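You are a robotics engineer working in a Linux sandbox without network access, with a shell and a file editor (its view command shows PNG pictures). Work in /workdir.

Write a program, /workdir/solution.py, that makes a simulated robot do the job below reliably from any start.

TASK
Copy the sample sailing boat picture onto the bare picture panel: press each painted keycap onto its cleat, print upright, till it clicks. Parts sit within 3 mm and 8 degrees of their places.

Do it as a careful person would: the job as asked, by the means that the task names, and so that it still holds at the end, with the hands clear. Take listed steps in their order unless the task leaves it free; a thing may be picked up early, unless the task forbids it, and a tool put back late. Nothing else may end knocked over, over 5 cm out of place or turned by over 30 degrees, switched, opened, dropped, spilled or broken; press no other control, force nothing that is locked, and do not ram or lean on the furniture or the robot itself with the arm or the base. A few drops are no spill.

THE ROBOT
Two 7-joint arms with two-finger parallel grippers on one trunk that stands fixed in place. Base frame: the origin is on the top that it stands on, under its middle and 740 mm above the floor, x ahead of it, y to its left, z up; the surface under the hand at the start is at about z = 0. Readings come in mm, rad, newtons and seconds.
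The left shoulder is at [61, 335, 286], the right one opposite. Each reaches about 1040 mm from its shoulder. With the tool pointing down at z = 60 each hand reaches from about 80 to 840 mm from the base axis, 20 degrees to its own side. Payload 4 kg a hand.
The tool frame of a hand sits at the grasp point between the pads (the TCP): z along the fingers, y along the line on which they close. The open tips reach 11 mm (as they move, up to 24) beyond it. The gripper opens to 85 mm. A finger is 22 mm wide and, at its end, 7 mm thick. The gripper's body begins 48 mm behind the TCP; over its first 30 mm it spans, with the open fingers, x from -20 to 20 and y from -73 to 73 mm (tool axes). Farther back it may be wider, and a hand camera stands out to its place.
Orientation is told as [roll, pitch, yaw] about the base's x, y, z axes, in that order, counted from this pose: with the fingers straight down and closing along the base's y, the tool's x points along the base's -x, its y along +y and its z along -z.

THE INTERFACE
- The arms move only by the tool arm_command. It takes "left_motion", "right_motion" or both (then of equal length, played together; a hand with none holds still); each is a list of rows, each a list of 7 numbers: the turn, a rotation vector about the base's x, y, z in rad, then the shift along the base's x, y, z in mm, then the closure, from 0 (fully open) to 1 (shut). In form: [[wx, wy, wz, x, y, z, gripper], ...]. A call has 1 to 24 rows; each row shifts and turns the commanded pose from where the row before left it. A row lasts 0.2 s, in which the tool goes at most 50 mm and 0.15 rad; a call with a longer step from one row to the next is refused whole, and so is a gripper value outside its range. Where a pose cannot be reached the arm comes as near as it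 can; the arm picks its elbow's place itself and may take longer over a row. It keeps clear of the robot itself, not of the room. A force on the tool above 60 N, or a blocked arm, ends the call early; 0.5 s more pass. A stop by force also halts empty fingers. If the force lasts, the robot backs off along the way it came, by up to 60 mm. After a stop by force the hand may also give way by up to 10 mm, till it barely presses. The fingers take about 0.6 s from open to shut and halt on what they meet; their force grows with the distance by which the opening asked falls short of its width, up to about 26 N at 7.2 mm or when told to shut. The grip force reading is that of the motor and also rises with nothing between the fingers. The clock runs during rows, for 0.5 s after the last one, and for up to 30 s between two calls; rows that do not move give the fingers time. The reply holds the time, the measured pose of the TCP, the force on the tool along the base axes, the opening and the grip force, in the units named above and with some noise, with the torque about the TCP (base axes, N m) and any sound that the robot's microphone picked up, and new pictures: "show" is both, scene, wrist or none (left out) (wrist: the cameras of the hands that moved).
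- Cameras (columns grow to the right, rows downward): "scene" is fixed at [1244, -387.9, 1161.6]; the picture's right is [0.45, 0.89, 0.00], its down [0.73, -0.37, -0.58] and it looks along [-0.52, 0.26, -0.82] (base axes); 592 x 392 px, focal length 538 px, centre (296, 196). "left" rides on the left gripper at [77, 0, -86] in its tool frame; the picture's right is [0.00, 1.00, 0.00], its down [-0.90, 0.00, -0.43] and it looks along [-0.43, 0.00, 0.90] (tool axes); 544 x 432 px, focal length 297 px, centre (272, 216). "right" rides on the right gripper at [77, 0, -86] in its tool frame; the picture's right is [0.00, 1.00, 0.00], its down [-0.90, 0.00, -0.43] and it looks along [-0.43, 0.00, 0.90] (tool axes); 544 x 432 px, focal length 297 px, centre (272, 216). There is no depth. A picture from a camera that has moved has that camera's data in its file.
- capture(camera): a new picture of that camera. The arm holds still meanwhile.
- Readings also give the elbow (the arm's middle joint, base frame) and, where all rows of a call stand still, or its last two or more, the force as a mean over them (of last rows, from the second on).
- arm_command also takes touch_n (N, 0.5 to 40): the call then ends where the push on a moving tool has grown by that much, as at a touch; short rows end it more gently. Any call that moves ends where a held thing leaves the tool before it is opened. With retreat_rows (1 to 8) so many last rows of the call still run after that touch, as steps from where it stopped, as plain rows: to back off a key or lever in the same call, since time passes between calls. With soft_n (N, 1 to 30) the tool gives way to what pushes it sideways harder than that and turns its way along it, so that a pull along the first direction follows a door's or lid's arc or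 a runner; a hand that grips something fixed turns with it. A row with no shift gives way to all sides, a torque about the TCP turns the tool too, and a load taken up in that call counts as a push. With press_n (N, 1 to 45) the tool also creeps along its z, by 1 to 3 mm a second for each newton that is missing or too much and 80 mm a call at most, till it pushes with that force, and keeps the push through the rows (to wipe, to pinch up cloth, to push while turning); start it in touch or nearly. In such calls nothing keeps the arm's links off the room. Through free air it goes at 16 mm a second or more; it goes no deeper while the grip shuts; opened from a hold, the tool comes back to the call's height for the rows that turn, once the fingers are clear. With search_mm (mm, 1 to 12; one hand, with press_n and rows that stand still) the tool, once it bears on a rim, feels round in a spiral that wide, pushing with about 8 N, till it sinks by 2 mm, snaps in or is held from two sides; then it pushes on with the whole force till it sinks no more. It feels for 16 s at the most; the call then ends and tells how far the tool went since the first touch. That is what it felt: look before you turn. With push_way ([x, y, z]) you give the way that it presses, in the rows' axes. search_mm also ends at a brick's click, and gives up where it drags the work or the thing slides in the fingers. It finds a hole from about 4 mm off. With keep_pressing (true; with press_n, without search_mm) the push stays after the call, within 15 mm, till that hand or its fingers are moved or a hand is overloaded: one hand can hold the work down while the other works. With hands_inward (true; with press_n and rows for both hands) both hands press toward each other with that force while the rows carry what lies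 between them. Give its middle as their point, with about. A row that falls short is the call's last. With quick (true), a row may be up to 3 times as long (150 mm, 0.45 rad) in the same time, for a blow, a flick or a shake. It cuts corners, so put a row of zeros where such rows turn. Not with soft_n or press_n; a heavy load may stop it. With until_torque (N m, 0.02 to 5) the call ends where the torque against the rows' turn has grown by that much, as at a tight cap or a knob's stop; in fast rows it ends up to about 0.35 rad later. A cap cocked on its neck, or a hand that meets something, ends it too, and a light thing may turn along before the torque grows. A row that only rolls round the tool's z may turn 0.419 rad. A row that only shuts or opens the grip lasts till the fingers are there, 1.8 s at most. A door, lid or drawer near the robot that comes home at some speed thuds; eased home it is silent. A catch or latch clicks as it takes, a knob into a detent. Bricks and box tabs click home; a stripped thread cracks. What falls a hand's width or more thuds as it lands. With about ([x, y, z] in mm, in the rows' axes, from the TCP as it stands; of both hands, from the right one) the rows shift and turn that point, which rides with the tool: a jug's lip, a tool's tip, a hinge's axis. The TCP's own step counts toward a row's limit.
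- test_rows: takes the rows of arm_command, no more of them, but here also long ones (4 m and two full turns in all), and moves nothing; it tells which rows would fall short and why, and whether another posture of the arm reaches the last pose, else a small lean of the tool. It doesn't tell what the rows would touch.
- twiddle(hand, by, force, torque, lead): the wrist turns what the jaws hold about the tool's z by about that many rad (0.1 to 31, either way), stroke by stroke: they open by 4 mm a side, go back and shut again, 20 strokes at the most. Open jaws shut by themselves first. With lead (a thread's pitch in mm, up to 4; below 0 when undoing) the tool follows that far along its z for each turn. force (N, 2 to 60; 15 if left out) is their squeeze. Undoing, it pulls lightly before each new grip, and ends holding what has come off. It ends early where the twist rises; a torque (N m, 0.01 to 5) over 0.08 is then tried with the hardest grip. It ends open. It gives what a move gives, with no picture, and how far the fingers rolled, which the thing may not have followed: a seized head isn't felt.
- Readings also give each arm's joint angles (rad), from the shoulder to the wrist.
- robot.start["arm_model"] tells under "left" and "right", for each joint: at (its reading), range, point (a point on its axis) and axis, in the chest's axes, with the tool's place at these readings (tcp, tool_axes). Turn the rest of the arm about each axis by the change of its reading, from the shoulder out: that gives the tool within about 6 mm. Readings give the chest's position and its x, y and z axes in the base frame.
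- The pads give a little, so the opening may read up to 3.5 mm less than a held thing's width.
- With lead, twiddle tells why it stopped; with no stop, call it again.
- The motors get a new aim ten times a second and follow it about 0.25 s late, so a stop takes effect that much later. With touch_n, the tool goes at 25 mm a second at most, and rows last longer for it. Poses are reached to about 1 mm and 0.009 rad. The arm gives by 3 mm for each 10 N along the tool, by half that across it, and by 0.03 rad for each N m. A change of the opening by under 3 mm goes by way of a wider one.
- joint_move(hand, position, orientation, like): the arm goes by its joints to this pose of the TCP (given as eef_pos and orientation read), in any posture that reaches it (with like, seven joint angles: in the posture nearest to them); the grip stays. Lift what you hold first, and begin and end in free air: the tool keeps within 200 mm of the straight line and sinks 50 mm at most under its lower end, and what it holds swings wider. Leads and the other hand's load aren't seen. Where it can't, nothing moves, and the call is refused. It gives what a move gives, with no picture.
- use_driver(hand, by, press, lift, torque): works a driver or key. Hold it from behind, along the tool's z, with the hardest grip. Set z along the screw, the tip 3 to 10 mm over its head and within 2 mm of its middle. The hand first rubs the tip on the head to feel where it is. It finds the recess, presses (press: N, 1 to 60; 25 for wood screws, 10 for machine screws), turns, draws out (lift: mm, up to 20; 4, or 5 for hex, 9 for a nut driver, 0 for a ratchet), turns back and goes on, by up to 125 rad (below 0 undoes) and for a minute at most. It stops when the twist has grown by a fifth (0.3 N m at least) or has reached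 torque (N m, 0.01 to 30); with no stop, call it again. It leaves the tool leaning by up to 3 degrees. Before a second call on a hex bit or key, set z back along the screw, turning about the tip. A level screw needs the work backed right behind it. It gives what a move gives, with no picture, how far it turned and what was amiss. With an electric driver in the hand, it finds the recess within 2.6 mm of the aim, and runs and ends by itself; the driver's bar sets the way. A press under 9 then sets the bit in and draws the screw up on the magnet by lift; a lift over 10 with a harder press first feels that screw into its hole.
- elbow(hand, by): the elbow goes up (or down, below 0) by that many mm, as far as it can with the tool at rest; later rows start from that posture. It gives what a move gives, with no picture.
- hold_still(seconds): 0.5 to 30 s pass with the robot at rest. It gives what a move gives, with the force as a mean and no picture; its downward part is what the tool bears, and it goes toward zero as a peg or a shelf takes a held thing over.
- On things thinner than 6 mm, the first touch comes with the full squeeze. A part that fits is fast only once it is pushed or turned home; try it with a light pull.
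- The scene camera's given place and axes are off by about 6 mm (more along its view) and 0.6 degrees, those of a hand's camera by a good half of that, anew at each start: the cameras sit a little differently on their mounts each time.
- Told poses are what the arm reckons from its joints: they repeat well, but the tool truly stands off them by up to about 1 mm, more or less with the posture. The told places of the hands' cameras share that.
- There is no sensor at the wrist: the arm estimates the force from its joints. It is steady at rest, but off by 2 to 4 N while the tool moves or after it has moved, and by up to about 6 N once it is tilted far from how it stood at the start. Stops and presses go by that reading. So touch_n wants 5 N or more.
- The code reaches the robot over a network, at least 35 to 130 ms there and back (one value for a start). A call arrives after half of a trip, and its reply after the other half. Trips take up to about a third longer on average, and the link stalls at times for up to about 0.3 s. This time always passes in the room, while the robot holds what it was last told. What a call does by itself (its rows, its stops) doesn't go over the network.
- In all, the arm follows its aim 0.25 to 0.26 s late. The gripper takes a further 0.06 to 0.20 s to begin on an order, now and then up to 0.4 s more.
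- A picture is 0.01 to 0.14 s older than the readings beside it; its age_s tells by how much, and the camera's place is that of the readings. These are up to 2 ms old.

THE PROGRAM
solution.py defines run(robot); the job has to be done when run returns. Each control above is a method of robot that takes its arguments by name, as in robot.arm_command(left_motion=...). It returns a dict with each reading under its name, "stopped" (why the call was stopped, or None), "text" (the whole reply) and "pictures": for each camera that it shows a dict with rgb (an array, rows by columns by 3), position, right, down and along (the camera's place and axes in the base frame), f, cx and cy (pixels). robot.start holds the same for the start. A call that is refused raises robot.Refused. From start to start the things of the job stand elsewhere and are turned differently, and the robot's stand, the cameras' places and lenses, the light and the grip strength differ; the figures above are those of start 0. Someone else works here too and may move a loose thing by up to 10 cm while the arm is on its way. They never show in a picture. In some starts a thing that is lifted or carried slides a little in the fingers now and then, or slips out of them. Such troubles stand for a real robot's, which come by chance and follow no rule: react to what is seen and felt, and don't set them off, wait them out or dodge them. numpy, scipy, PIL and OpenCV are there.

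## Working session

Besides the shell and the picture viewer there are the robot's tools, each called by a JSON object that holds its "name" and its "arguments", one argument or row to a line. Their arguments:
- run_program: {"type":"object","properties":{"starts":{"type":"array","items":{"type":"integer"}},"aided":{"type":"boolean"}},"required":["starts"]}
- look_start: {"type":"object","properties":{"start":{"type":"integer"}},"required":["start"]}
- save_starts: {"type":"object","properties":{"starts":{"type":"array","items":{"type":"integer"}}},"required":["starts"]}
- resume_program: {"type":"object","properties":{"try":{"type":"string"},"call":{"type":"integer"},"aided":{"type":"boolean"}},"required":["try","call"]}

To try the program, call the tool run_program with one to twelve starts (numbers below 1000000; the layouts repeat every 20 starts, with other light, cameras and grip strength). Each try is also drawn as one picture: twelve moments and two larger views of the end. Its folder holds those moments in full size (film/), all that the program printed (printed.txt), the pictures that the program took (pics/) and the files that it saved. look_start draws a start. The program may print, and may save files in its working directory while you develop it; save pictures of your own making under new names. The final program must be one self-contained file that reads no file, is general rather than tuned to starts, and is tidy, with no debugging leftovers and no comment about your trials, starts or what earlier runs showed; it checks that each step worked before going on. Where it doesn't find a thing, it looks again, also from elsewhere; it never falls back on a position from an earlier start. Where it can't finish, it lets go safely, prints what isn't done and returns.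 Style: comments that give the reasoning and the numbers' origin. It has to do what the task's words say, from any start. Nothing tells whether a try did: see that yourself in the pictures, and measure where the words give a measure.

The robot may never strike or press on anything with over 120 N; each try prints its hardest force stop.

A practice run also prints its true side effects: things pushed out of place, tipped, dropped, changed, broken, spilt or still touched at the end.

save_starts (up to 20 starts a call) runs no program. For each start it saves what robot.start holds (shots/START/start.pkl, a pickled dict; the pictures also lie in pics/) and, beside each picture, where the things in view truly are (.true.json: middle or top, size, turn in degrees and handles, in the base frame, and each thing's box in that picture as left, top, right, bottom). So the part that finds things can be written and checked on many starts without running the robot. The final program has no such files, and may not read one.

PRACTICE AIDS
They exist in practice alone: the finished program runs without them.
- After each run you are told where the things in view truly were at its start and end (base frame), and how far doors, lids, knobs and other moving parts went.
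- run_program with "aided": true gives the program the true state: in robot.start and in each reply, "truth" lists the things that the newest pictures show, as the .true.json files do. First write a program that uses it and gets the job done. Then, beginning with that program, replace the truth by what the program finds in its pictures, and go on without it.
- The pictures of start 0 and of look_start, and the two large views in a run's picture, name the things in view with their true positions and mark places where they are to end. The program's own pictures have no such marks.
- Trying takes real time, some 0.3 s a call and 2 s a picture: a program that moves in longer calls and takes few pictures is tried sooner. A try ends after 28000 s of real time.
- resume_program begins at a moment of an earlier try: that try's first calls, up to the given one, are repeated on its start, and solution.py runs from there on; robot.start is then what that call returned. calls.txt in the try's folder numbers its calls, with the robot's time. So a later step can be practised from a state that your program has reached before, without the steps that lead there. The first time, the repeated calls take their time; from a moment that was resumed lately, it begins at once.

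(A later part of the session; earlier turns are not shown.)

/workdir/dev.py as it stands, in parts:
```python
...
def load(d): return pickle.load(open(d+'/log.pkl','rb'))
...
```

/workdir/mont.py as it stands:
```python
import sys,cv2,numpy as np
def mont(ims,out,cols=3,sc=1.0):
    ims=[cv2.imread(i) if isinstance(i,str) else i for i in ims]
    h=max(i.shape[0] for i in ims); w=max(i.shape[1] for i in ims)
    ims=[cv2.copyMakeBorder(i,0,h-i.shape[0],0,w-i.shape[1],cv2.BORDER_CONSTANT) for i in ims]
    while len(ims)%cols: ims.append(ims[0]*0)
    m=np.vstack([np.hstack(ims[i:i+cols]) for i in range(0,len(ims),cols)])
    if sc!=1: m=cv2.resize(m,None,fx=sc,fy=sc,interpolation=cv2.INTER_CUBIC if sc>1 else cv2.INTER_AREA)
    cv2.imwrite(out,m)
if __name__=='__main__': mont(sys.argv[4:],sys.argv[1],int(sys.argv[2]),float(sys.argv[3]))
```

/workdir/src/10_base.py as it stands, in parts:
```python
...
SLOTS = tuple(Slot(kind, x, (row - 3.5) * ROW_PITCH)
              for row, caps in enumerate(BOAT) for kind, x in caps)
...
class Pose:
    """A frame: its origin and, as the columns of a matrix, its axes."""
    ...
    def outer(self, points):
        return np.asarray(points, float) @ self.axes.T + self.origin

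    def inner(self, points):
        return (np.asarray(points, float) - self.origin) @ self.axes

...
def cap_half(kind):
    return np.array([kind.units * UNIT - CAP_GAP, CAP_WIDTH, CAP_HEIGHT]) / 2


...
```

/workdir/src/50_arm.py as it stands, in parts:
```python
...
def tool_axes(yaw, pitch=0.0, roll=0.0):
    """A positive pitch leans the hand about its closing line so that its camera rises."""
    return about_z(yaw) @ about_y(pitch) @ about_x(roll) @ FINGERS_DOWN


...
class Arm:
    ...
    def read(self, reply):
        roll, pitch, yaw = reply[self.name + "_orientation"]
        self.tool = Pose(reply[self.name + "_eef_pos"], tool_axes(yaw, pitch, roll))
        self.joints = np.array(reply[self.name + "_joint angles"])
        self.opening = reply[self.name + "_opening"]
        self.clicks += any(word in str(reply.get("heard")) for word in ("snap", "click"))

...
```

```bash
cd /workdir && cat dev.py ed.py calls.py t11.py t9.py; ls runs/011_start3; wc -l runs/011_*/trace.txt; du -sh runs/*
```

```text
import pickle,time,json,glob,sys
from mont import mont
exec(''.join(open(f).read() for f in sorted(glob.glob('src/*.py'))))
np.set_printoptions(precision=2,suppress=True,linewidth=200)
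def load(d): return pickle.load(open(d+'/log.pkl','rb'))
def pics(L,tag,mounts=None,hand=None):
    mounts=mounts or {'left':np.zeros(6),'right':np.zeros(6)}
    return [View(p,mkcal(mounts,k),r[k+'_opening']) for t,n,kw,r,dt in L if t==tag for k,p in r.get('pictures',{}).items() if k!='scene' and hand in(None,k)]
def bgr(v): return v.rgb[...,::-1].copy()
DS=['runs/005_start15','runs/006_start3']+sorted(glob.glob('runs/007_*'))
def true_panel(L):
    t=L[0][3]['truth'][0]; return level(*t['centre'][:2],FACE_Z,np.radians(t['yaw']))
def calib(L):
    M={'left':np.zeros(6),'right':np.zeros(6)}; out={}
    for h in M:
        V=pics(L,'cal',M,h)+pics(L,'sweep',M,h)[1:3]
        out[h]=fit_outlines(V,true_panel(L),panel_solids(()),(9,6,4,2,2),True)+(V,)
    return M,out
import os
def scene(d):
    """log, mounts, panel, sample, board"""
    L=load(d); f=d+'/geo.pkl'
    if not os.path.exists(f):
        M,out=calib(L); P=out['left'][0]; side=1 if np.cos(P.yaw)>0 else -1
        S,r=spot_sample(pics(L,'sample',M)[-1],side)
        B,q=spot_board(pics(L,'sweep',M),P,side)
        pickle.dump((M,[(x.origin,x.axes) for x in (P,S,B)],q),open(f,'wb'))
    M,G,q=pickle.load(open(f,'rb'))
    return (L,M,*[Pose(*g) for g in G])
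TK=[BACK]*3+[SHIFT]*2+[SPACE]+[KEY_X]*2+[ENTER]*2+[CAPS,KEY_R,ENTER,KEY_W,CAPS]
def flat_pose(t):
    c=np.array(t['centre'],float); c[2]=6.5 if c[2]<11 else 15.5
    return Pose(c,about_z(np.radians(t['yaw'])))

def mkcal(M,k):
    c=Calibration(); c.mount=M[k]; c.grey=GREY.setdefault((id(M),k),np.zeros(2)); KEEP.append(M); return c
GREY={}; KEEP=[]
def draw(im,v,kind,pose,col=(0,255,0),sc=1,off=(0,0)):
    px=((v.project(pose.outer(cap_corners(kind)))-off+.5)*sc-.5)
    for a,b in CAP_EDGES: cv2.line(im,tuple((px[a]*8).astype(int).tolist()),tuple((px[b]*8).astype(int).tolist()),(0,0,255) if {a,b}=={6,7} else col,1,cv2.LINE_AA,3)
def crop(v,kind,pose,txt='',r=50,out=150):
    c=v.project(pose.origin).round().astype(int); off=c-r; sc=out/(2*r)
    im=cv2.resize(cv2.getRectSubPix(bgr(v),(2*r,2*r),(float(c[0])-.5,float(c[1])-.5)),(out,out),interpolation=cv2.INTER_CUBIC)
    if kind: draw(im,v,kind,pose,sc=sc,off=off)
    cv2.putText(im,txt,(2,12),0,.42,(0,0,0),3); cv2.putText(im,txt,(2,12),0,.42,(255,255,255),1); return im
PC=dict(blue=(255,0,0),green=(0,255,0),red=(0,0,255),brown=(0,140,200),white=(255,255,255))
def paintim(v): return np.clip(sum(im[...,None]*np.array(PC[k]) for k,im in v.paints.items()),0,255).astype(np.uint8)
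def setgrey(L,M,P,B):
    rnd=np.random.default_rng(0)
    for h in M:
        V=pics(L,'sweep',M,h); pts=B.outer(np.c_[rnd.uniform(-1,1,(2000,2))*[390,150],np.zeros(2000)]); pts=pts[np.abs(P.inner(pts)[:,0])>170]
        V[0].grey[:]=np.median(np.vstack([sample(np.dstack(v.tones[1:]),px)[v.shows(px)] for v in V for px in [v.project(pts)]]),0)
import re
def sub(path,old,new,count=1):
    s=open(path).read(); assert old in s,(path,old[:60]); open(path,'w').write(s.replace(old,new,count))
def setdef(path,name,new):
    """replace a def/class (top level or method) by new text"""
    L=open(path).read().split('\n')
    idx=[i for i,l in enumerate(L) if re.match(r'\s*(def|class) '+name+r'\b',l)]; assert len(idx)==1,(name,idx)
    i=idx[0]; ind=len(L[i])-len(L[i].lstrip()); j=i+1
    while j<len(L) and (not L[j].strip() or len(L[j])-len(L[j].lstrip())>ind): j+=1
    while not L[j-1].strip(): j-=1
    if not new.strip():
        while j<len(L) and not L[j].strip(): j+=1
        L[i:j]=[]
    else: L[i:j]=new.strip('\n').split('\n')
    open(path,'w').write('\n'.join(L))
exec(open('dev.py').read())
L=load(sys.argv[1])
for rng in sys.argv[2:]:
  a,b=map(int,rng.split('-'))
  for i in range(a,b+1):
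    t,n,kw,r,dt=L[i]; h='left' if 'left_motion' in kw or kw.get('hand')=='left' else 'right'; p=L[i-1][3]
    rows=np.array(kw.get(h+'_motion',[[0]*7])); 
    print(i,t,h[0],len(rows),'cmd',rows[:,3:6].sum(0).round(1),(rows[:,:3].sum(0)*1e3).round(),'miss',(np.subtract(r[h+'_eef_pos'],p[h+'_eef_pos'])-rows[:,3:6].sum(0)).round(1),'o',np.round(np.array(r[h+'_orientation'])*1e3).astype(int),'z',r[h+'_eef_pos'][2],'op',r[h+'_opening'],'%.1fs'%(r['clock']-p['clock']),(r['stopped'] or '')[:18])
exec(open('dev.py').read())
class Fake:
    def __init__(s,L): s.start=L[0][3]
def job(d):
    L,M,P,S,B=scene(d); setgrey(L,M,P,B); j=Job(Fake(L)); j.panel,j.sample,j.board=P,S,B; j.side=1 if np.cos(P.yaw)>0 else -1
    return j,L,M
if __name__=='__main__':
  for d in [DS[int(i)] for i in sys.argv[1]]:
    j,L,M=job(d); t0=time.time()
    for v in pics(L,'sweep',M): j.take_stock(v)
    have=Counter(c.kind.name for c in j.loose); want=Counter(s.kind.name for s in SLOTS)
    T=L[0][3]['truth'][1:]; e=[min(length(c.pose.origin-t['centre']) for c in j.loose) for t in T]
    print(d[-7:],len(j.loose),'missing',dict(want-have),'extra',dict(have-want),'minr %.2f'%min(c.rating for c in j.loose),np.sort(e)[-4:],'%.0fs'%(time.time()-t0))
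    last=[r for t,n,kw,r,dt in L if t=='sweep'][-1]
    for a in j.arms: a.read(last)
    j.parked={max(j.arms,key=lambda a:a.tool.origin[2])}
    for c in j.loose:
        t0=time.time()
        try:
            arm,h,direct=j.plan(c)
            if not direct or h.cost>.4: print('   ',c.kind.name,c.pose.origin.round(),'tilt',round(np.degrees(c.pose.tilt)),arm.name,np.degrees(tool_angles(h.tool.axes)).round(),'w',round(h.width),'c %.2f'%h.cost,direct or np.round(set_down_leans(c.kind,h.grip)[0],2),'%.1fs'%(time.time()-t0))
        except Setback as e: print('   ',e,c.pose.origin.round(),round(np.degrees(c.pose.tilt)),'%.1fs'%(time.time()-t0))
exec(open('dev.py').read())
def setgrey(L,M,P,B):
    rnd=np.random.default_rng(0)
    for h in M:
        V=pics(L,'sweep',M,h); pts=B.outer(np.c_[rnd.uniform(-1,1,(2000,2))*[390,150],np.zeros(2000)]); pts=pts[np.abs(P.inner(pts)[:,0])>170]
        V[0].grey[:]=np.median(np.vstack([sample(np.dstack(v.tones[1:]),px)[v.shows(px)] for v in V for px in [v.project(pts)]]),0)
if __name__=='__main__':
  ims=[]; out=[]
  for d in [DS[int(i)] for i in sys.argv[1]]:
    L,M,P,S,B=scene(d); T=L[0][3]['truth'][1:]; setgrey(L,M,P,B)
    for i,t in enumerate(T):
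        V=pics(L,'cap%d'%i,M)
        if not V: continue
        for v in V: v.mark_known(P.outer(box_corners([116,139,15])+[0,0,-8]))
        c=np.array(t['centre'],float); t0=time.time()
        bl=find_blobs(V[0]); 
        if not bl: print(d,i,'none'); continue
        b=min(bl,key=lambda b:length(b.pixel-V[0].project(c)))
        e=np.max(np.abs(B.inner(V[0].on_plane(b.pixel,13))[:2])-[400,160]); gr=[0] if e>25 else [9] if e<-25 else [0,9]
        cap=fit_cap(V,b,gr); dy=np.degrees(wrap(cap.pose.yaw-np.radians(t['yaw'])))
        err=cap.pose.origin-(flat_pose(t).origin if t['tilt']==0 else c)
        bad=cap.kind!=TK[i] or abs(dy)>3 or length(err)>2 or abs(np.degrees(cap.pose.tilt)-t['tilt'])>3 or cap.rating<.5
        out.append((d,i,KINDS.index(cap.kind),cap.pose.origin,cap.pose.axes,cap.rating,err,dy,t))
        if bad or t['tilt']:
            print(d[-7:],i,TK[i].name,'' if cap.kind==TK[i] else cap.kind.name,err.round(1),round(dy),'tilt',t['tilt'],round(np.degrees(cap.pose.tilt)),'r',round(cap.rating,2),'%.1fs'%(time.time()-t0))
            ims+=[crop(v,cap.kind,cap.pose,d[-2:]+' %d'%i) for v in V]
  mont(ims,'m%s.png'%sys.argv[1][0],10); pickle.dump(out,open('fit%s.pkl'%sys.argv[1][0],'wb'))
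calls.txt
film
film.png
log.pkl
pics
printed.txt
solution.py
state.pkl
trace.txt
   456 runs/011_start0/trace.txt
   338 runs/011_start1/trace.txt
   386 runs/011_start15/trace.txt
   369 runs/011_start3/trace.txt
   402 runs/011_start7/trace.txt
   452 runs/011_start8/trace.txt
  2403 total
41M	runs/004_start0
42M	runs/005_start15
31M	runs/006_start3
41M	runs/007_start1
41M	runs/007_start13
41M	runs/007_start14
42M	runs/007_start16
40M	runs/007_start7
41M	runs/007_start8
207M	runs/011_start0
122M	runs/011_start1
141M	runs/011_start15
132M	runs/011_start3
144M	runs/011_start7
143M	runs/011_start8
```

```bash
cd /workdir && grep -v "track_panel\|feel 10N\|pick " runs/011_start3/trace.txt | cut -c1-210 | tail -n 120
```

```text
 622.5 #257 feel 35N True right [521.2  28.1  71.5] F [0.4 0.5 2.3] open 0.0
 624.4 #259 seen_on brown space bar@0,-44 off [5.7 0.5 0. ] r 0.66
 624.4 #259 SETBACK in confirm the brown space bar is not seen in its place
 626.7 #261 recover right [538.6  27.2 181.8] F [ 0.9  0.7 -1.9] open 85.3 [ 0.1  0.3 -0.1]
 632.2 #262 identify 1 brown X [ 774.7 -191.9    6.5] yaw -170 tilt 0 r 0.69
 636.0 #263 identify 2 brown X [ 774.7 -191.8    6.5] yaw -170 tilt 0 r 0.49
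 639.4 #264 identify 2 brown X [ 774.7 -191.7    6.5] yaw -170 tilt 0 r 0.50
 639.4 #264 study (brown X [ 774.7 -191.7    6.5] yaw -170 tilt 0 r 0.50, (right, hold [-170.    11.5    0. ] w 18 open 32 cost 0.20 grip [-2.   0.  21.9], True))
 644.4 #266 feel 8N False right [ 771.8 -192.1   28.4] F [-1.1 -1.2 -1.2] open 32.0
 653.2 #270 fit_held [-2.3  0.  22.4] zx 11.4 -> ([-1.1  0.  22.6] zx 11.4, 0.61) TRUE [-2.2 -0.  22.4] tilt 1
 657.0 #272    ! mount  snap
 657.0 #272 feel 8N True right [454.   27.5  60.4] F [-1.7 -0.7 -3.5] open 15.8
 660.5 #275 seen_on brown X@-70,-44 off [-0.2  0.   0. ] r 0.27
 660.5 #275 SETBACK in confirm the brown X is not seen in its place
 662.8 #277 recover right [471.9  27.6 182.2] F [-1.7 -0.8 -1.3] open 85.0 [0.4 0.  0. ]
 664.4 #278 identify 1 None
 664.4 #278 SETBACK in study the brown X is not where it was seen
 666.9 #280 recover right [486.5  27.7 182. ] F [0.8 2.7 0.3] open 85.0 [ 0.4  0.  -0.3]
 671.3 #282 swing right True [-0.5  0.3 -0.9  1.1  0.2  1.9  2.8]
 677.2 #284 identify 1 blue Back [ 246.1 -244.7    6.5] yaw 7 tilt 0 r 0.80
 681.4 #285 identify 2 blue Back [ 246.1 -245.2    6.5] yaw 6 tilt 0 r 0.74
 685.8 #286 identify 2 blue Back [ 246.2 -245.2    6.5] yaw 6 tilt 0 r 0.72
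 685.8 #286 study (blue Back [ 246.2 -245.2    6.5] yaw 6 tilt 0 r 0.72, (left, hold [-173.5    0.     0. ] w 18 open 32 cost 0.00 grip [ 0.   0.  21.2], True))
 690.1 #288 feel 8N False left [ 245.3 -245.    27.3] F [ 0.2 -1.4  1.1] open 32.4
 692.2 #290 SETBACK in mount no way for the left arm
 697.8 #293 feel 6N False left [273.9 -55.1  36.6] F [ 2.2 -0.6  2.6] open 15.8
 699.9 #295 set_down left [273.1 -54.4  58. ] F [-0.3  1.4 -0.3] open 28.1 [-173.6    0.    -0.1]
 701.6 #296 recover left [255.5 -56.9 181.3] F [ 2.3  0.  -1. ] open 85.3 [-173.6    0.1    0.1]
 703.4 #297 identify 1 blue Back [274.5 -54.2  15.5] yaw 7 tilt 0 r 0.83
 707.8 #298 identify 2 blue Back [274.4 -54.4  15.5] yaw 7 tilt 0 r 0.82
 712.2 #299 identify 2 blue Back [274.3 -54.4  15.5] yaw 7 tilt 0 r 0.83
 712.2 #299 study (blue Back [274.3 -54.4  15.5] yaw 7 tilt 0 r 0.83, (left, hold [-173.2    0.     0. ] w 18 open 32 cost 0.00 grip [ 0.   0.  21.2], True))
 716.9 #301 feel 8N False left [275.2 -53.6  36.6] F [ 0.5 -0.9  2. ] open 32.4
 722.0 #304 fit_held [-0.7  0.  21.1] zx 0.0 -> ([-1.8 -0.  21.1] zx -0.1, 0.69) TRUE [-1.4  0.2 20.3] tilt 3
 725.9 #306 feel 8N True left [523.1 -30.2  59.6] F [ 0.2 -2.1  2.3] open 16.6
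 728.5 #307    ! mount  snap
 728.5 #307 feel 26N True left [522.5 -29.7  58. ] F [ 0.9 -2.1  2.4] open 16.6
 732.3 #310 seen_on blue Back@0,-102 off [-0.1 -0.2  0. ] r 0.76
 732.3 #310 advance ok filled 9 loose 9

 735.1 #311 identify 1 red R [755.4 185.   15.5] yaw -88 tilt 0 r 0.73
 739.5 #312 identify 2 red R [755.7 184.7  15.5] yaw -87 tilt 0 r 0.69
 739.5 #312 study (red R [755.7 184.7  15.5] yaw -87 tilt 0 r 0.69, (left, hold [92.8  0.   0. ] w 18 open 32 cost 0.00 grip [ 0.   0.  21.2], True))
 744.2 #314 feel 8N False left [756.2 184.6  36.7] F [-0.3 -0.5  1.3] open 32.4
 750.3 #317 fit_held [-1.5  0.  21.5] zx 0.0 -> ([-1.9 -0.  21.6] zx 1.1, 0.75) TRUE [-1.6 -0.3 20.1] tilt 2
 754.2 #319    ! mount  snap
 754.2 #319 feel 8N True left [507.2 115.5  58.6] F [ 0.  -2.8  0.3] open 16.6
 755.5 #320    ! mount None pop
 758.1 #322 seen_on red R@-15,44 off [-0.3  0.1  0. ] r 0.72
 758.1 #322 advance ok filled 10 loose 8

 760.7 #323 identify 1 brown Shift [709.6  16.1  15.5] yaw -66 tilt 0 r 0.79
 764.5 #324 identify 2 brown Shift [709.8  16.1  15.5] yaw -66 tilt 0 r 0.70
 764.5 #324 study (brown Shift [709.8  16.1  15.5] yaw -66 tilt 0 r 0.70, (left, hold [113.7  11.5  -0. ] w 18 open 32 cost 0.20 grip [-2.   0.  21.9], True))
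 769.5 #326 feel 8N False left [708.5  18.5  38.1] F [ 1.3 -2.   0.1] open 32.4
 775.2 #329 fit_held [-1.8  0.  22.8] zx 11.4 -> ([-0.9 -0.  23.1] zx 12.8, 0.62) TRUE [-0.6 -0.3 22.3] tilt 1
 779.0 #331 feel 8N True left [490.7  -0.3  61.5] F [-0.6  0.1  1.5] open 15.8
 781.4 #332    ! mount  snap
 781.4 #332 feel 26N True left [490.   -0.2  60.2] F [ 0.3 -0.6  2. ] open 15.8
 784.9 #335 seen_on brown Shift@-27,-72 off [-0.1 -0.1  0. ] r 0.53
 784.9 #335 advance ok filled 11 loose 7

 787.8 #336 identify 1 white Enter [815.  121.   15.5] yaw -58 tilt 0 r 0.70
 792.2 #337 identify 2 white Enter [814.8 120.9  15.5] yaw -57 tilt 0 r 0.61
 795.9 #338 identify 2 white Enter [814.6 120.6  15.5] yaw -57 tilt 0 r 0.60
 795.9 #338 study (white Enter [814.6 120.6  15.5] yaw -57 tilt 0 r 0.60, (left, hold [-57.4 -20.1   0. ] w 18 open 32 cost 0.35 grip [ 3.9  0.  22.5], True))
 800.6 #340 feel 8N False left [812.7 123.6  38.4] F [ 1.4 -0.7 -0.6] open 31.7
 803.9 #343 swing left False [0.5 0.6 0.  1.9 0.5 0.4 2.2]
 811.9 #345 swing left True [0.6 0.5 0.  1.5 0.  1.1 0. ]
 819.1 #346 swing left True [0.5 0.6 0.  1.9 0.5 0.4 2.2]
 820.2 #347 fit_held [ 4.4  0.  22.9] zx -19.6 -> ([ 3.1  0.  22.8] zx -19.9, 0.27) TRUE [ 4.6 -0.5 22.4] tilt 0
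 820.2 #347 SETBACK in mount the white Enter does not sit in the fingers as it should
 825.8 #350 swing left True [ 1.1  0.6 -0.3  2.   0.8  0.7  1.1]
 828.8 #352 feel 6N False left [272.3 -54.5  38.3] F [ 1.5 -0.9  2. ] open 16.6
 830.9 #354 set_down left [271.4 -54.   60.3] F [ 1.4 -1.5  0.3] open 28.8 [ -0.2 -20.   -0.2]
 832.8 #355 recover left [289.5 -54.6 182.1] F [ 0.8  0.4 -0.3] open 85.3 [-0.4 -0.1  0.3]
 834.9 #356 identify 1 white Enter [276.7 -53.8  15.5] yaw -0 tilt 0 r 0.71
 839.4 #357 identify 2 white Enter [276.8 -53.7  15.5] yaw -0 tilt 0 r 0.70
 844.2 #358 identify 2 white Enter [276.8 -53.4  15.5] yaw -0 tilt 0 r 0.73
 844.2 #358 study (white Enter [276.8 -53.4  15.5] yaw -0 tilt 0 r 0.73, (left, hold [179.7   0.    0. ] w 18 open 32 cost 0.00 grip [ 0.   0.  21.2], True))
 848.6 #360 feel 8N False left [276.7 -53.1  36.3] F [-0.1  0.8  0.8] open 32.4
 854.2 #363 fit_held [-0.7  0.  21.2] zx 0.0 -> ([-1.7 -0.  21.3] zx -0.1, 0.35) TRUE [-1.4 -0.3 20.3] tilt 3
 859.0 #366 feel 8N True left [547.8 115.3  59.7] F [0.4 1.9 3.3] open 16.6
 861.4 #367    ! mount  snap
 861.4 #367 feel 26N True left [547.4 115.4  58. ] F [0.5 0.3 1.1] open 16.6
 862.5 #368    ! mount None pop
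 864.7 #370 seen_on white Enter@25,44 off [0.1 0.4 0. ] r 0.50
 864.7 #370 advance ok filled 12 loose 6

 867.2 #371 identify 1 brown Shift [790.7  15.3  15.5] yaw 163 tilt 0 r 0.76
 871.7 #372 identify 2 brown Shift [790.7  15.1  15.5] yaw 163 tilt 0 r 0.75
 884.9 #374 swing left True [ 0.5  1.1  0.3  0.8  2.9 -0.9 -0. ]
 886.1 #375 identify 2 brown Shift [790.8  14.9  15.5] yaw 163 tilt 0 r 0.66
 886.1 #375 study (brown Shift [790.8  14.9  15.5] yaw 163 tilt 0 r 0.66, (left, hold [-16.6 -20.1   0. ] w 18 open 32 cost 0.35 grip [ 3.9  0.  22.5], True))
 891.0 #377 feel 8N False left [787.1  16.9  37.9] F [-0.4  0.2  1. ] open 32.0
 894.5 #380 swing left False [ 0.6  0.5  0.   1.5  0.   1.1 -0.2]
 895.5 #381 swing left False [ 0.6  0.5  0.   1.5  0.   1.1 -0.2]
 896.8 #382 swing left False [ 0.6  0.5  0.   1.5  0.   1.1 -0.2]
 897.6 #383 swing left False [ 0.6  0.1  0.   1.9 -0.   1.1 -0.3]
 898.6 #384 swing left False [ 0.6  0.1  0.   1.9 -0.   1.1 -0.3]
 898.6 #384 SETBACK in mount no way for the left arm
 899.4 #385 SETBACK in set_down no way for the left arm
 900.6 #386 SETBACK in set_down no way for the left arm
 901.9 #387 SETBACK in set_down no way for the left arm
 903.1 #388 SETBACK in set_down no way for the left arm
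 904.3 #389 SETBACK in set_down no way for the left arm
 905.5 #390 SETBACK in set_down no way for the left arm
 906.8 #391 SETBACK in set_down no way for the left arm
 908.0 #392 SETBACK in set_down no way for the left arm
 909.2 #393 SETBACK in set_down no way for the left arm
 910.5 #394 SETBACK in set_down no way for the left arm
 911.7 #395 SETBACK in set_down no way for the left arm
 912.9 #396 SETBACK in set_down no way for the left arm
 914.1 #397 SETBACK in set_down no way for the left arm
 915.3 #398 SETBACK in set_down no way for the left arm
 916.5 #399 SETBACK in set_down no way for the left arm
 917.7 #400 SETBACK in set_down no way for the left arm
 918.9 #401 SETBACK in set_down no way for the left arm
 920.1 #402 SETBACK in set_down no way for the left arm
 920.1 #402 SETBACK in set_down no way for the left arm
```

```bash
cd /workdir && grep -c pop runs/011_*/trace.txt; grep -h "   !" runs/011_*/trace.txt | cut -c14- | sed 's/^ *//' | cut -c1-120| sort | uniq -c; python calls.py runs/011_start3 317-322 363-370; python - <<'E'
exec(open('dev.py').read())
L=load('runs/011_start3')
for i in (319,320,367,368): print(L[i][3]['text'][:900].replace('\n',' | ')); print()
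E
```

```text
runs/011_start0/trace.txt:6
runs/011_start1/trace.txt:4
runs/011_start15/trace.txt:6
runs/011_start3/trace.txt:2
runs/011_start7/trace.txt:6
runs/011_start8/trace.txt:4
      1 ! mount  pop
    105 ! mount  snap
     24 ! mount None pop
      3 ! mount None pop, pop
      1 ! mount stopped in row 14 (left hand): the held thing left the tool; the commanded pose is now the measured one None
      3 ! press_home  snap
      1 ! set_down stopped (left hand): the held thing left the tool; the commanded pose is now the measured one None
317 mount l 16 cmd [-249.   -66.4   36.6] [   3.    3. 1523.] miss [ 0.1  1.  -0.9] o [   0   -5 3136] z 83.1 op 16.6 3.8s 
318 mount l 2 cmd [  0.3  -1.7 -15. ] [ -0. -24.   5.] miss [ 0.  -0.1  0.3] o [    4    19 -3140] z 68.4 op 16.6 1.2s 
319 mount l 11 cmd [  0.   0. -16.] [-0. -0.  0.] miss [-0.8 -0.4  6.2] o [    4    16 -3140] z 58.6 op 16.6 2.7s stopped in row 10 
320 mount l 2 cmd [0. 0. 0.] [0. 0. 0.] miss [0.8 0.3 0.7] o [    4    23 -3138] z 59.3 op 21.2 1.3s 
321 mount l 2 cmd [ 0.  0. 22.] [-0. -0.  0.] miss [0.1 0.5 0. ] o [    4    23 -3138] z 81.3 op 21.2 1.0s 
322 confirm l 3 cmd [ 0.  0. 25.] [0. 0. 0.] miss [ 0.1 -0.1  0. ] o [    4    23 -3138] z 106.3 op 85.3 1.6s 
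363 mount l 13 cmd [270.  168.9  36.8] [-2.  0.  7.] miss [ 0.   0.3 -0.4] o [  -2   -2 3142] z 83.3 op 16.6 3.2s 
364 mount l 2 cmd [  0.2   0.5 -15.5] [-2. -1. -2.] miss [-0.5 -0.5 -0.2] o [  -2   -2 3142] z 67.6 op 16.6 1.1s 
365 mount l 2 cmd [0.3 0.3 0.1] [-2. -1. -2.] miss [0.2 0.7 0.3] o [  -2   -2 3142] z 68.0 op 16.6 1.1s 
366 mount l 11 cmd [  0.   0. -16.] [-0.  0.  0.] miss [ 0.2 -1.4  7.7] o [  -2   -2 3142] z 59.7 op 16.6 2.6s stopped in row 10 
367 mount l 10 cmd [  0.    0.  -19.5] [-0.  0.  0.] miss [-0.4  0.1 17.8] o [  -4   -2 3142] z 58.0 op 16.6 2.4s stopped in row 9 (
368 mount l 2 cmd [0. 0. 0.] [0. 0. 0.] miss [ 0.1  0.9 -0.3] o [   7    3 3142] z 57.7 op 20.9 1.1s 
369 mount l 2 cmd [ 0.  0. 22.] [-0. -0.  0.] miss [-0.2 -0.5  0.3] o [   9    3 3140] z 80.0 op 21.2 1.0s 
370 confirm l 3 cmd [ 0.  0. 25.] [0. 0. 0.] miss [-0.2  0.3 -0.4] o [   7    0 3142] z 104.6 op 85.3 1.2s 
clock: 754.2 | left_eef_pos: [507.2, 115.5, 58.6] | left_orientation: [0.004, 0.016, -3.14] | left_contact_force: [0.0, -2.8, 0.3] | left_moment: [0.25, 0.14, -0.11] | left_opening: 16.6 | left_grip_force: 34.8 | left_joint angles: [0.325, 0.74, -0.195, 1.672, 0.202, 0.735, -0.62] | left_elbow: [329.9, 244.9, 597.0] | right_eef_pos: [439.5, -289.7, 470.0] | right_orientation: [0.002, -0.002, 0.009] | right_contact_force: [-0.7, 1.2, -2.8] | right_moment: [-0.23, 0.01, 0.01] | right_opening: 85.0 | right_grip_force: 0.0 | right_joint angles: [-0.51, 0.284, -0.918, 1.108, 0.234, 1.848, 2.827] | right_elbow: [154.9, -392.0, 691.0] | left joints allow a turn about the tool's z of: [4.363, -3.491] | chest position: [-0.1, -0.1, 285.7] | chest axes: [[1.0, 0.0, 0.0], [0.0, 1.0, 0.0], [0.0, 0.0, 1.0]] | heard: snap | stopped in row 10 (left hand): the force on the tool changed by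 as much as was asked; the commanded pose now lies on the

clock: 755.5 | left_eef_pos: [508.0, 115.8, 59.3] | left_orientation: [0.004, 0.023, -3.138] | left_contact_force: [0.4, 1.3, 1.2] | left_mean force: [0.49, -0.11, 1.18] | left_moment: [-0.14, 0.06, -0.07] | left_opening: 21.2 | left_grip_force: 0.1 | left_joint angles: [0.325, 0.737, -0.192, 1.676, 0.204, 0.73, -0.623] | left_elbow: [329.0, 245.0, 597.9] | right_eef_pos: [439.5, -289.7, 470.0] | right_orientation: [0.002, -0.002, 0.009] | right_contact_force: [-0.4, 0.8, -2.4] | right_mean force: [-0.52, 0.96, -2.59] | right_moment: [-0.18, 0.03, -0.02] | right_opening: 85.0 | right_grip_force: 0.1 | right_joint angles: [-0.51, 0.284, -0.918, 1.108, 0.234, 1.848, 2.827] | right_elbow: [154.9, -392.0, 691.0] | left joints allow a turn about the tool's z of: [4.363, -3.491] | chest position: [-0.1, -0.1, 285.7] | chest axes: [[1.0, 0.0, 0.0], [0.0, 1.0, 0.0], [0.0, 0.0, 1.0]] | heard: pop

clock: 861.4 | left_eef_pos: [547.4, 115.4, 58.0] | left_orientation: [-0.004, -0.002, 3.142] | left_contact_force: [0.5, 0.3, 1.1] | left_moment: [0.04, -0.02, -0.15] | left_opening: 16.6 | left_grip_force: 35.0 | left_joint angles: [0.496, 0.798, 0.14, 1.517, -0.131, 0.838, -0.311] | left_elbow: [328.1, 191.1, 578.8] | right_eef_pos: [439.5, -289.7, 470.0] | right_orientation: [0.002, -0.002, 0.009] | right_contact_force: [-1.0, 1.7, -2.2] | right_moment: [-0.3, -0.06, 0.06] | right_opening: 85.0 | right_grip_force: 0.0 | right_joint angles: [-0.51, 0.284, -0.916, 1.108, 0.232, 1.848, 2.829] | right_elbow: [154.9, -392.0, 691.0] | left joints allow a turn about the tool's z of: [4.189, -3.316] | chest position: [-0.1, -0.1, 285.7] | chest axes: [[1.0, 0.0, 0.0], [0.0, 1.0, 0.0], [0.0, 0.0, 1.0]] | heard: snap | stopped in row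 9 (left hand): the force on the tool changed by as much as was asked; the commanded pose now lies on t

clock: 862.5 | left_eef_pos: [547.5, 116.3, 57.7] | left_orientation: [0.007, 0.003, 3.142] | left_contact_force: [0.7, 2.0, 0.1] | left_mean force: [0.52, 1.17, 0.51] | left_moment: [-0.2, 0.02, 0.0] | left_opening: 20.9 | left_grip_force: 0.1 | left_joint angles: [0.485, 0.794, 0.133, 1.529, -0.136, 0.824, -0.298] | left_elbow: [328.1, 195.1, 580.0] | right_eef_pos: [439.5, -289.7, 470.0] | right_orientation: [0.002, -0.002, 0.009] | right_contact_force: [-1.3, 1.4, -1.9] | right_mean force: [-1.14, 1.43, -1.91] | right_moment: [-0.28, -0.06, 0.04] | right_opening: 85.0 | right_grip_force: 0.0 | right_joint angles: [-0.51, 0.284, -0.916, 1.108, 0.232, 1.848, 2.829] | right_elbow: [154.9, -392.0, 691.0] | left joints allow a turn about the tool's z of: [4.189, -3.316] | chest position: [-0.1, -0.1, 285.7] | chest axes: [[1.0, 0.0, 0.0], [0.0, 1.0, 0.0], [0.0, 0.0, 1.0]] | heard: pop
```

```bash
cd /workdir && grep -B7 -A5 " pop" runs/011_start{0,1,7,8,15}/trace.txt | grep -v "track_panel\|identify\|study\|^--\|advance\|-$\|pick" | cut -c10-190 | sed 's/trace.txt//' | head -120
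```

```text
start0/- 540.2 #215 fit_held [ 0.5  0.  21.6] zx 0.0 -> ([-5.8 -0.  21.7] zx 4.0, 0.77) TRUE [-2.4 -0.3 21. ] tilt 1
start0/- 543.6 #217 feel 8N True right [525.4  28.7  63.6] F [ 0.1 -0.9  1.6] open 16.0
start0/- 547.5 #220 feel 8N True right [525.6  28.7  63.8] F [-0.8 -0.8  2.9] open 16.0
start0/- 554.0 #225 feel 8N True right [521.7  28.5  60.8] F [0.1 0.4 1.7] open 16.0
start0/- 556.4 #226    ! mount  snap
start0/- 556.4 #226 feel 26N True right [521.7  28.2  59.3] F [ 0.8 -1.1  1.2] open 16.0
start0/: 557.8 #227    ! mount None pop
start0/- 560.0 #229 seen_on brown space bar@0,-44 off [-0.4 -0.1  0. ] r 0.63
start0/- 572.5 #235 feel 10N False right [722.4 -95.9  46.9] F [-0.1  0.2 -0.2] open 16.3
start0/- 577.4 #236 fit_held [ 7.9  0.  21.3] zx 0.0 -> ([ 7.2  0.  21.3] zx 1.6, 0.42) TRUE [ 7.9  0.6 19.9] tilt 3
start0/- 583.0 #240 feel 8N True right [501.9   0.1  59.9] F [-0.3 -1.3  3.7] open 16.3
start0/- 585.6 #241    ! mount  snap
start0/- 585.6 #241 feel 26N True right [501.7   0.   58. ] F [-0.1 -1.   0.9] open 16.3
start0/: 586.9 #242    ! mount None pop
start0/- 589.1 #244 seen_on brown Shift@-27,-72 off [-0.3 -0.   0. ] r 0.49
start0/- 720.5 #297 feel 10N False left [765.7 201.   46.9] F [0.8 0.4 0. ] open 16.3
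start0/- 728.0 #299 fit_held [-2.3  0.  21.4] zx 11.4 -> ([-4.9  0.  21.4] zx 11.5, 0.76) TRUE [-3.4  0.3 20.9] tilt 2
start0/- 731.8 #301 feel 8N True left [505.9 117.   60.1] F [-0.2  0.4  3.1] open 16.3
start0/- 734.3 #302    ! mount  snap
start0/- 734.3 #302 feel 26N True left [506.1 116.8  58.4] F [0.4 0.6 2.7] open 16.7
start0/: 735.5 #303    ! mount None pop
start0/- 737.7 #305 seen_on red R@-15,44 off [0.2 0.4 0. ] r 0.71
start0/- 750.3 #311 feel 10N False left [762.6 113.7  46.9] F [ 1.  -0.3 -0.5] open 16.3
start0/- 752.9 #312 fit_held [ 2.9  0.  21.9] zx -11.4 -> ([ 0.2  0.  24.8] zx -15.1, 0.55) TRUE [ 3.8 -0.  20.5] tilt 0
start0/- 757.7 #315 feel 8N False left [586.2  29.6  60.2] F [ 4.1 -0.9  2.2] open 16.3
start0/- 760.5 #316    ! mount  snap
start0/- 760.5 #316 feel 26N True left [585.6  30.   58.9] F [1.4 0.2 1.4] open 16.3
start0/: 761.9 #317    ! mount None pop
start0/- 764.6 #319 seen_on brown X@70,-44 off [-0.6  0.2  0. ] r 0.40
start0/- 792.6 #327 feel 10N False left [766.7  53.2  47.8] F [0.  0.7 1.4] open 16.3
start0/- 797.8 #328 fit_held [ 1.9  0.  22.1] zx -11.4 -> ([ 2.4 -0.  22.1] zx -12.6, 0.36) TRUE [ 2.2 -0.1 22.3] tilt 0
start0/- 801.5 #330 feel 8N True left [546.6 117.5  60.5] F [-0.5  0.5  4.5] open 16.3
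start0/- 804.0 #331    ! mount  snap
start0/- 804.0 #331 feel 26N True left [546.3 117.4  59.6] F [-1.3  0.9  4.6] open 16.3
start0/: 805.4 #332    ! mount None pop
start0/- 808.1 #334 seen_on white Enter@25,44 off [0.1 0.4 0. ] r 0.45
start0/- 811.9 #336 swing left True [ 0.1  0.2  0.   1.1 -0.   1.8 -0.1]
start0/- 933.5 #387 feel 10N False right [ 523.3 -227.6   38.2] F [ 0.7  1.  -2.1] open 16.3
start0/- 937.0 #388 fit_held [-2.2  0.  21.5] zx 11.4 -> ([-0.5 -0.  21.9] zx 9.4, 0.47)
start0/- 940.9 #390 feel 8N True right [532.1 147.   60.3] F [-0.7 -0.6  1. ] open 16.3
start0/- 943.5 #391 feel 26N True right [532.1 147.2  58.6] F [-1.1  0.4  1. ] open 16.7
start0/- 947.0 #392 feel 35N True right [532.7 147.3  57.5] F [-1.6 -1.   0.8] open 16.7
start0/: 948.4 #393    ! mount None pop, pop
start0/- 950.6 #395 seen_on white W@15,72 off [0.1 0.4 0. ] r 0.46
start0/- 950.6 #395 SETBACK in confirm the white W did not click
start0/- 953.5 #397 recover right [516.8 137.  181.7] F [ 1.  -0.4 -0.9] open 84.7 [-150.7    0.2    0.1]
start1/- 200.0 #77 feel 8N False left [ 370.  -162.1   28. ] F [ 1.3 -1.6  2.5] open 32.3
start1/- 202.1 #79 feel 10N False left [ 369.9 -161.8   37.7] F [ 1.  -2.5 -0.9] open 16.8
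start1/- 205.1 #80 fit_held [-2.7  0.  21.3] zx 11.4 -> ([-3.   0.  21.5] zx 8.0, 0.82)
start1/- 208.5 #82 feel 8N True left [473.1  51.7  60.4] F [ 1.2 -0.9  2.8] open 16.8
start1/- 210.8 #83 feel 26N True left [473.1  51.9  58.5] F [-0.3  0.8  3.6] open 16.8
start1/: 213.7 #84    ! mount  pop
start1/- 213.7 #84 feel 35N True left [473.5  51.8  57.8] F [0.3 4.5 3.9] open 17.2
start1/- 218.1 #87 seen_on red R@-54,-14 off [-0.8 -0.6  0. ] r 0.65
start1/- 218.1 #87 SETBACK in confirm the red R did not click
start1/- 220.3 #89 recover left [454.9  50.6 182.5] F [ 2.6 -1.   1. ] open 84.8 [-179.5    0.4    0. ]
start1/- 583.5 #239 feel 10N False left [732.1 180.8  46.2] F [ 1.  -0.9  0.6] open 16.4
start1/- 587.1 #240 fit_held [-0.4  0.  21. ] zx 0.0 -> ([-1.6  0.  21. ] zx -0.1, 0.69) TRUE [-1.5  1.1 20.8] tilt 3
start1/- 593.5 #245 feel 8N True left [527.9 -37.6  59.8] F [-1.2 -2.   1.6] open 16.0
start1/- 596.0 #246    ! mount  snap
start1/- 596.0 #246 feel 26N True left [527.6 -37.6  58. ] F [ 1.6 -2.1  1.8] open 16.4
start1/: 597.1 #247    ! mount None pop
start1/- 599.2 #249 seen_on blue Back@0,-102 off [-0.1 -0.4  0. ] r 0.80
start1/- 603.4 #251 swing left True [ 1.1  0.7 -0.3  1.7  0.3  0.8 -1.5]
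start1/- 770.2 #323 feel 10N False left [800.7  65.8  47.9] F [ 0.3 -0.6  0.9] open 16.4
start1/- 775.5 #324 fit_held [ 3.1  0.  22.5] zx -19.6 -> ([ 2.3  0.  22.5] zx -20.2, 0.59)
start1/- 780.0 #327 feel 8N True left [557.2 106.9  61.2] F [0.  0.4 1.5] open 16.4
start1/- 782.5 #328    ! mount  snap
start1/- 782.5 #328 feel 26N True left [557.  107.2  59.3] F [-1.3 -0.7 -0.4] open 16.8
start1/: 783.6 #329    ! mount None pop
start1/- 785.7 #331 seen_on white Enter@25,44 off [0.1 0.1 0. ] r 0.47
start1/- 811.6 #342 swing right True [ 0.6  0.5  0.   1.5 -0.   1.1  1.2]
start1/- 817.1 #343 swing right True [ 0.5  1.1  0.   0.7 -0.2  1.6 -0.5]
start1/- 818.2 #344 fit_held [ 4.7  0.  23.8] zx -19.6 -> ([ 4.5  0.  23.8] zx -19.5, 0.73) TRUE [ 5.3  0.6 23.6] tilt 1
start1/- 821.9 #346 feel 8N True right [556.7  -9.6  62.8] F [-0.7 -1.8 -0.9] open 16.0
start1/- 824.4 #347    ! mount  snap
start1/- 824.4 #347 feel 26N True right [556.7  -9.8  61.2] F [-0.2 -0.7  0.2] open 16.0
start1/: 825.5 #348    ! mount None pop
start1/- 827.6 #350 seen_on brown Shift@27,-72 off [-0.2 -0.5  0. ] r 0.48
start7/- 579.1 #237 feel 10N False left [527.6 127.9  41.3] F [-1.4  2.1 -0.1] open 16.8
start7/- 585.8 #239 fit_held [ 1.2  0.  21.8] zx -8.1 -> ([ 0.1  0.  21.8] zx -8.9, 0.68) TRUE [ 2.   0.3 20.5] tilt 3
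start7/- 589.6 #241 feel 8N True left [519.2  30.2  59.7] F [0.9 2.  3.6] open 16.8
start7/- 592.1 #242    ! mount  snap
start7/- 592.1 #242 feel 26N True left [518.9  30.3  58.2] F [0.8 0.7 1.9] open 16.8
start7/: 593.3 #243    ! mount None pop
start7/- 595.6 #245 seen_on blue Back@0,-102 off [ 0.3 -0.3  0. ] r 0.77
start7/- 728.7 #302 feel 10N False left [683.3 103.7  47.4] F [ 0.   0.2 -1.5] open 15.9
start7/- 732.9 #303 fit_held [-0.1  0.  21.9] zx 0.0 -> ([-2.2  0.  21.9] zx -0.0, 0.71) TRUE [-0.1  0.9 21.4] tilt 2
start7/- 736.6 #305 feel 8N True left [461.4  29.1  60.6] F [-1.1  1.4  2.5] open 15.9
start7/- 739.0 #306    ! mount  snap
start7/- 739.0 #306 feel 26N True left [461.1  29.5  59.1] F [0.5 1.5 1.4] open 15.9
start7/: 740.2 #307    ! mount None pop
start7/- 742.5 #309 seen_on blue Back@57,-102 off [ 0.2 -0.1  0. ] r 0.79
start7/- 761.7 #316 feel 10N False left [817.8 205.4  40. ] F [-2.5  2.2  0.2] open 16.8
start7/- 765.2 #317 fit_held [-3.8  0.  22.4] zx 19.6 -> ([-3.9  0.  22.5] zx 19.6, 0.37) TRUE [-2.6  0.1 22.5] tilt 1
start7/- 769.0 #319 feel 8N True left [538.3 -86.9  61. ] F [-2.3  2.1  3.2] open 16.8
start7/- 771.7 #320    ! mount  snap
start7/- 771.7 #320 feel 26N True left [537.9 -86.6  59.5] F [-0.6  0.5  1.9] open 16.8
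start7/: 773.0 #321    ! mount None pop
start7/- 775.3 #323 seen_on red Caps@-25,14 off [-0.2  0.1  0. ] r 0.45
start7/- 797.1 #332 feel 10N False left [814.4  74.8  47.8] F [-3.6  0.4  0.1] open 16.8
start7/- 804.2 #334 fit_held [-3.2  0.  22.4] zx 19.6 -> ([-0.7  0.  22.4] zx 20.2, 0.44) TRUE [-2.5 -0.2 22.2] tilt 2
start7/- 810.9 #339 feel 8N True left [499.6 -86.9  60.9] F [0.8 0.5 2. ] open 16.8
start7/- 813.6 #340    ! mount  snap
start7/- 813.6 #340 feel 26N True left [499.2 -87.1  59.2] F [-0.5  0.7  1.8] open 16.8
start7/: 814.9 #341    ! mount None pop
start7/- 817.6 #343 seen_on white Enter@25,14 off [-0.   0.5  0. ] r 0.68
start7/- 887.4 #367 swing left True [0.8 0.9 0.  1.1 0.  1.1 2.3]
start7/- 888.6 #368 fit_held [ 0.2  0.  21.4] zx 0.0 -> ([ 1.4 -0.  21.4] zx -0.2, 0.46) TRUE [ 0.6 -0.3 20.1] tilt 3
start7/- 892.6 #370 feel 8N True left [ 494.4 -115.9   60.1] F [-1.7  1.3  2.3] open 16.5
start7/- 895.2 #371    ! mount  snap
start7/- 895.2 #371 feel 26N True left [ 494.3 -115.6   58.4] F [1.2 1.5 1.6] open 16.5
start7/: 896.6 #372    ! mount None pop
start7/- 898.9 #374 seen_on white Enter@25,44 off [0.  0.4 0. ] r 0.52
start7/- 974.2 #407 feel 10N False left [272.2 -96.3  46.6] F [ 0.5 -0.7 -1.5] open 16.5
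start7/- 980.7 #409 fit_held [-0.1  0.  20.7] zx 0.0 -> ([-2.9  0.  20.7] zx 0.2, 0.42) TRUE [-1.5  0.7 20. ] tilt 4
start7/- 984.5 #411 feel 8N True left [ 504.8 -144.9   59.2] F [-0.1  1.6  3.5] open 16.5
start7/- 987.3 #412    ! mount  snap
start7/- 987.3 #412 feel 26N True left [ 504.7 -144.8   57.6] F [-1.5  1.6  2.5] open 16.5
start7/: 988.5 #413    ! mount None pop, pop
```

```bash
cd /workdir && cat > t12.py <<'E'
exec(open('dev.py').read())
for d in sorted(glob.glob(sys.argv[1])):
    L=load(d); S=pickle.load(open(d+'/state.pkl','rb'))
    print(d)
    done=[]
    for i,(t,n,kw,r,dt) in enumerate(L):
        if t=='mount' and n=='arm_command':
            h='left' if 'left_motion' in kw else 'right'
            g=kw[h+'_motion'][0][6]; pk=L[i-1][2]; 
            if g<0.9 and h+'_motion' in pk and pk[h+'_motion'][0][6]>.99:
                st=[s for s in S if s['n']<=i+3][-1]; P=Pose(*st['panel'])
                p=L[i-1][3]; o=p[h+'_orientation']; T=Pose(p[h+'_eef_pos'],tool_axes(*o[::-1]))
                tip=P.inner(T.outer([0,0,24.2]))
                slot=min(SLOTS,key=lambda s:abs(s.x-tip[0])+3*abs(s.y-tip[1]))
                nb=[s for s in done if abs(abs(s.y-slot.y)-29)<1 and abs(s.x-tip[0])<11+cap_half(s.kind)[0]-2]
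                done.append(slot)
                if nb or r.get('heard'): print('  #%d %-12s tip dx %.1f dy %.1f z %.1f lean %.0f op %.1f>%.1f  %-8s'%(i,slot.kind.name[-8:],tip[0]-slot.x,tip[1]-slot.y,tip[2],np.degrees(o[1]),p[h+'_opening'],r[h+'_opening'],r.get('heard')),[('+' if s.y>slot.y else '-')+s.kind.name.split()[1]+'%.0f'%s.x for s in nb])
    # last truth of each cap
    last={}
    for t,n,kw,r,dt in L:
        for x in r.get('truth') or []: last[x['name']]=x
    P=Pose(*S[-1]['panel'])
    out=[]
    for k,x in last.items():
        q=P.inner(x['centre']); s=min(SLOTS,key=lambda s:abs(s.x-q[0])+abs(s.y-q[1]))
        if abs(s.x-q[0])+abs(s.y-q[1])<8 and q[2]>0: out.append('%s%.0f,%.0f:%s'%(s.kind.name.split()[1],s.x,s.y,x['centre'][2]))
    print('  ',out)
E
python t12.py 'runs/011_start[017]'; python - <<'E'
exec(open('/workdir/dev.py').read())
L=load('runs/011_start1')
print([r for t,n,kw,r,dt in L if r.get('truth')][-1]['truth'][1:4])
E
```

```text
runs/011_start0
  #177 te Enter     tip dx 0.4 dy -2.5 z 2.3 lean -1 op 16.3>21.3  None     ['+W54']
  #206 te Enter     tip dx 1.4 dy -0.4 z 3.5 lean 0 op 16.3>20.9  None     ['-Enter25']
  #227 pace bar     tip dx 2.4 dy -1.6 z 4.2 lean 4 op 16.0>21.7  pop      ['+Enter25', '+Caps-25']
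  #242 wn Shift     tip dx 7.4 dy -0.9 z 2.8 lean 1 op 16.3>20.5  pop      ['-Back0', '+space0']
  #256 brown X      tip dx 1.5 dy -0.5 z 5.0 lean 9 op 16.0>21.3  None     ['+R-54']
  #274 red Caps     tip dx 0.0 dy -0.3 z 4.8 lean 0 op 15.6>21.3  None     ['-Caps-25']
  #303 red R        tip dx -5.0 dy -0.6 z 3.7 lean 11 op 16.7>21.3  pop      ['-Caps-25']
  #317 brown X      tip dx 2.9 dy -1.0 z 4.5 lean -15 op 16.3>20.9  pop      ['+Enter64']
  #332 te Enter     tip dx -2.8 dy -0.3 z 5.0 lean -13 op 16.3>21.7  pop      ['-Enter25']
  #363 wn Shift     tip dx 0.1 dy -1.3 z 3.1 lean 1 op 16.3>20.9  None     ['-Back0', '+space0']
  #393 white W      tip dx 1.7 dy 0.1 z 2.6 lean 9 op 16.7>21.3  pop, pop ['+Tab20', '-Enter25']
   ['Caps-25,14:38.0', 'Shift-27,-72:38.0', 'space0,-44:38.0', 'W54,14:38.0']
runs/011_start1
  #113 brown X      tip dx -2.0 dy -0.2 z 3.2 lean 2 op 16.4>21.6  None     ['+R-54']
  #187 red Caps     tip dx -3.3 dy 0.5 z 5.4 lean -15 op 16.4>20.4  None     ['-Caps-25', '+R-15']
  #214 te Enter     tip dx -0.1 dy -0.2 z 1.6 lean -2 op 16.8>21.1  None     ['+W54', '-X70']
  #231 te Enter     tip dx 1.5 dy 3.3 z 1.4 lean 0 op 16.8>21.1  None     ['-Enter25']
  #247 lue Back     tip dx 1.4 dy 0.1 z 2.8 lean 0 op 16.4>20.9  pop      ['+Shift-27']
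  #264 pace bar     tip dx -1.8 dy 0.6 z 3.1 lean 6 op 16.8>21.1  None     ['+Caps-25', '+Enter25', '-Shift-27']
  #300 white W      tip dx -0.4 dy 0.8 z 3.4 lean -1 op 16.0>21.1  None     ['+Tab20']
  #329 te Enter     tip dx -2.8 dy 0.7 z 5.7 lean -21 op 16.8>20.9  pop      ['-Enter25', '+W15']
  #348 wn Shift     tip dx -4.7 dy -0.6 z 7.5 lean -20 op 16.0>21.6  pop      ['-Back0', '+space0']
   ['Caps-25,14:38.0', 'Shift27,-72:38.0', 'space0,-44:38.0', 'W54,14:38.0']
runs/011_start7
  #105 brown X      tip dx -1.3 dy -0.2 z 3.1 lean 3 op 16.5>21.5  None     ['+R-54']
  #243 lue Back     tip dx 0.9 dy -1.0 z 3.3 lean -9 op 16.8>21.2  pop      ['+Shift-27']
  #276 wn Shift     tip dx -0.2 dy -0.3 z 4.0 lean 2 op 15.9>22.0  None     ['-Back0']
  #293 te Enter     tip dx -2.0 dy -0.1 z 6.1 lean 0 op 15.1>20.9  None     ['+W54', '-X70']
  #307 lue Back     tip dx -1.5 dy -0.8 z 3.9 lean 0 op 15.9>21.5  pop      ['+Shift27']
  #321 red Caps     tip dx -4.7 dy -0.5 z 5.8 lean 20 op 16.8>20.3  pop      ['+R-15', '-Caps-25']
  #341 te Enter     tip dx 1.4 dy 0.6 z 5.5 lean 21 op 16.8>20.9  pop      ['-Enter25']
  #372 te Enter     tip dx -1.9 dy 0.3 z 3.2 lean 0 op 16.5>20.9  pop      ['-Enter25']
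  #413 white W      tip dx -2.7 dy 0.3 z 2.4 lean 0 op 16.5>20.9  pop, pop ['+Tab20', '-Enter25']
  #461 pace bar     tip dx -3.6 dy 0.1 z 2.5 lean 2 op 16.5>20.9  None     ['-Shift-27', '+Caps-25', '-Shift27']
   ['Caps-25,14:38.0', 'Shift-27,-72:39.0', 'space0,-44:38.0', 'W15,72:38.0']
[{'name': 'wide painted keycap', 'centre': [583.0, -39.0, 38.0], 'size': [37.0, 18.0, 13.0], 'yaw': -1.0, 'tilt': 0, 'foot_top_z': [31.0, 44.0]}, {'name': 'wide painted keycap', 'centre': [469.0, -38.0, 38.0], 'size': [37.0, 18.0, 13.0], 'yaw': 0.0, 'tilt': 0, 'foot_top_z': [31.0, 44.0]}, {'name': 'wide painted keycap', 'centre': [526.0, -38.0, 38.0], 'size': [37.0, 18.0, 13.0], 'yaw': 0.0, 'tilt': 0, 'foot_top_z': [31.0, 44.0]}]
```

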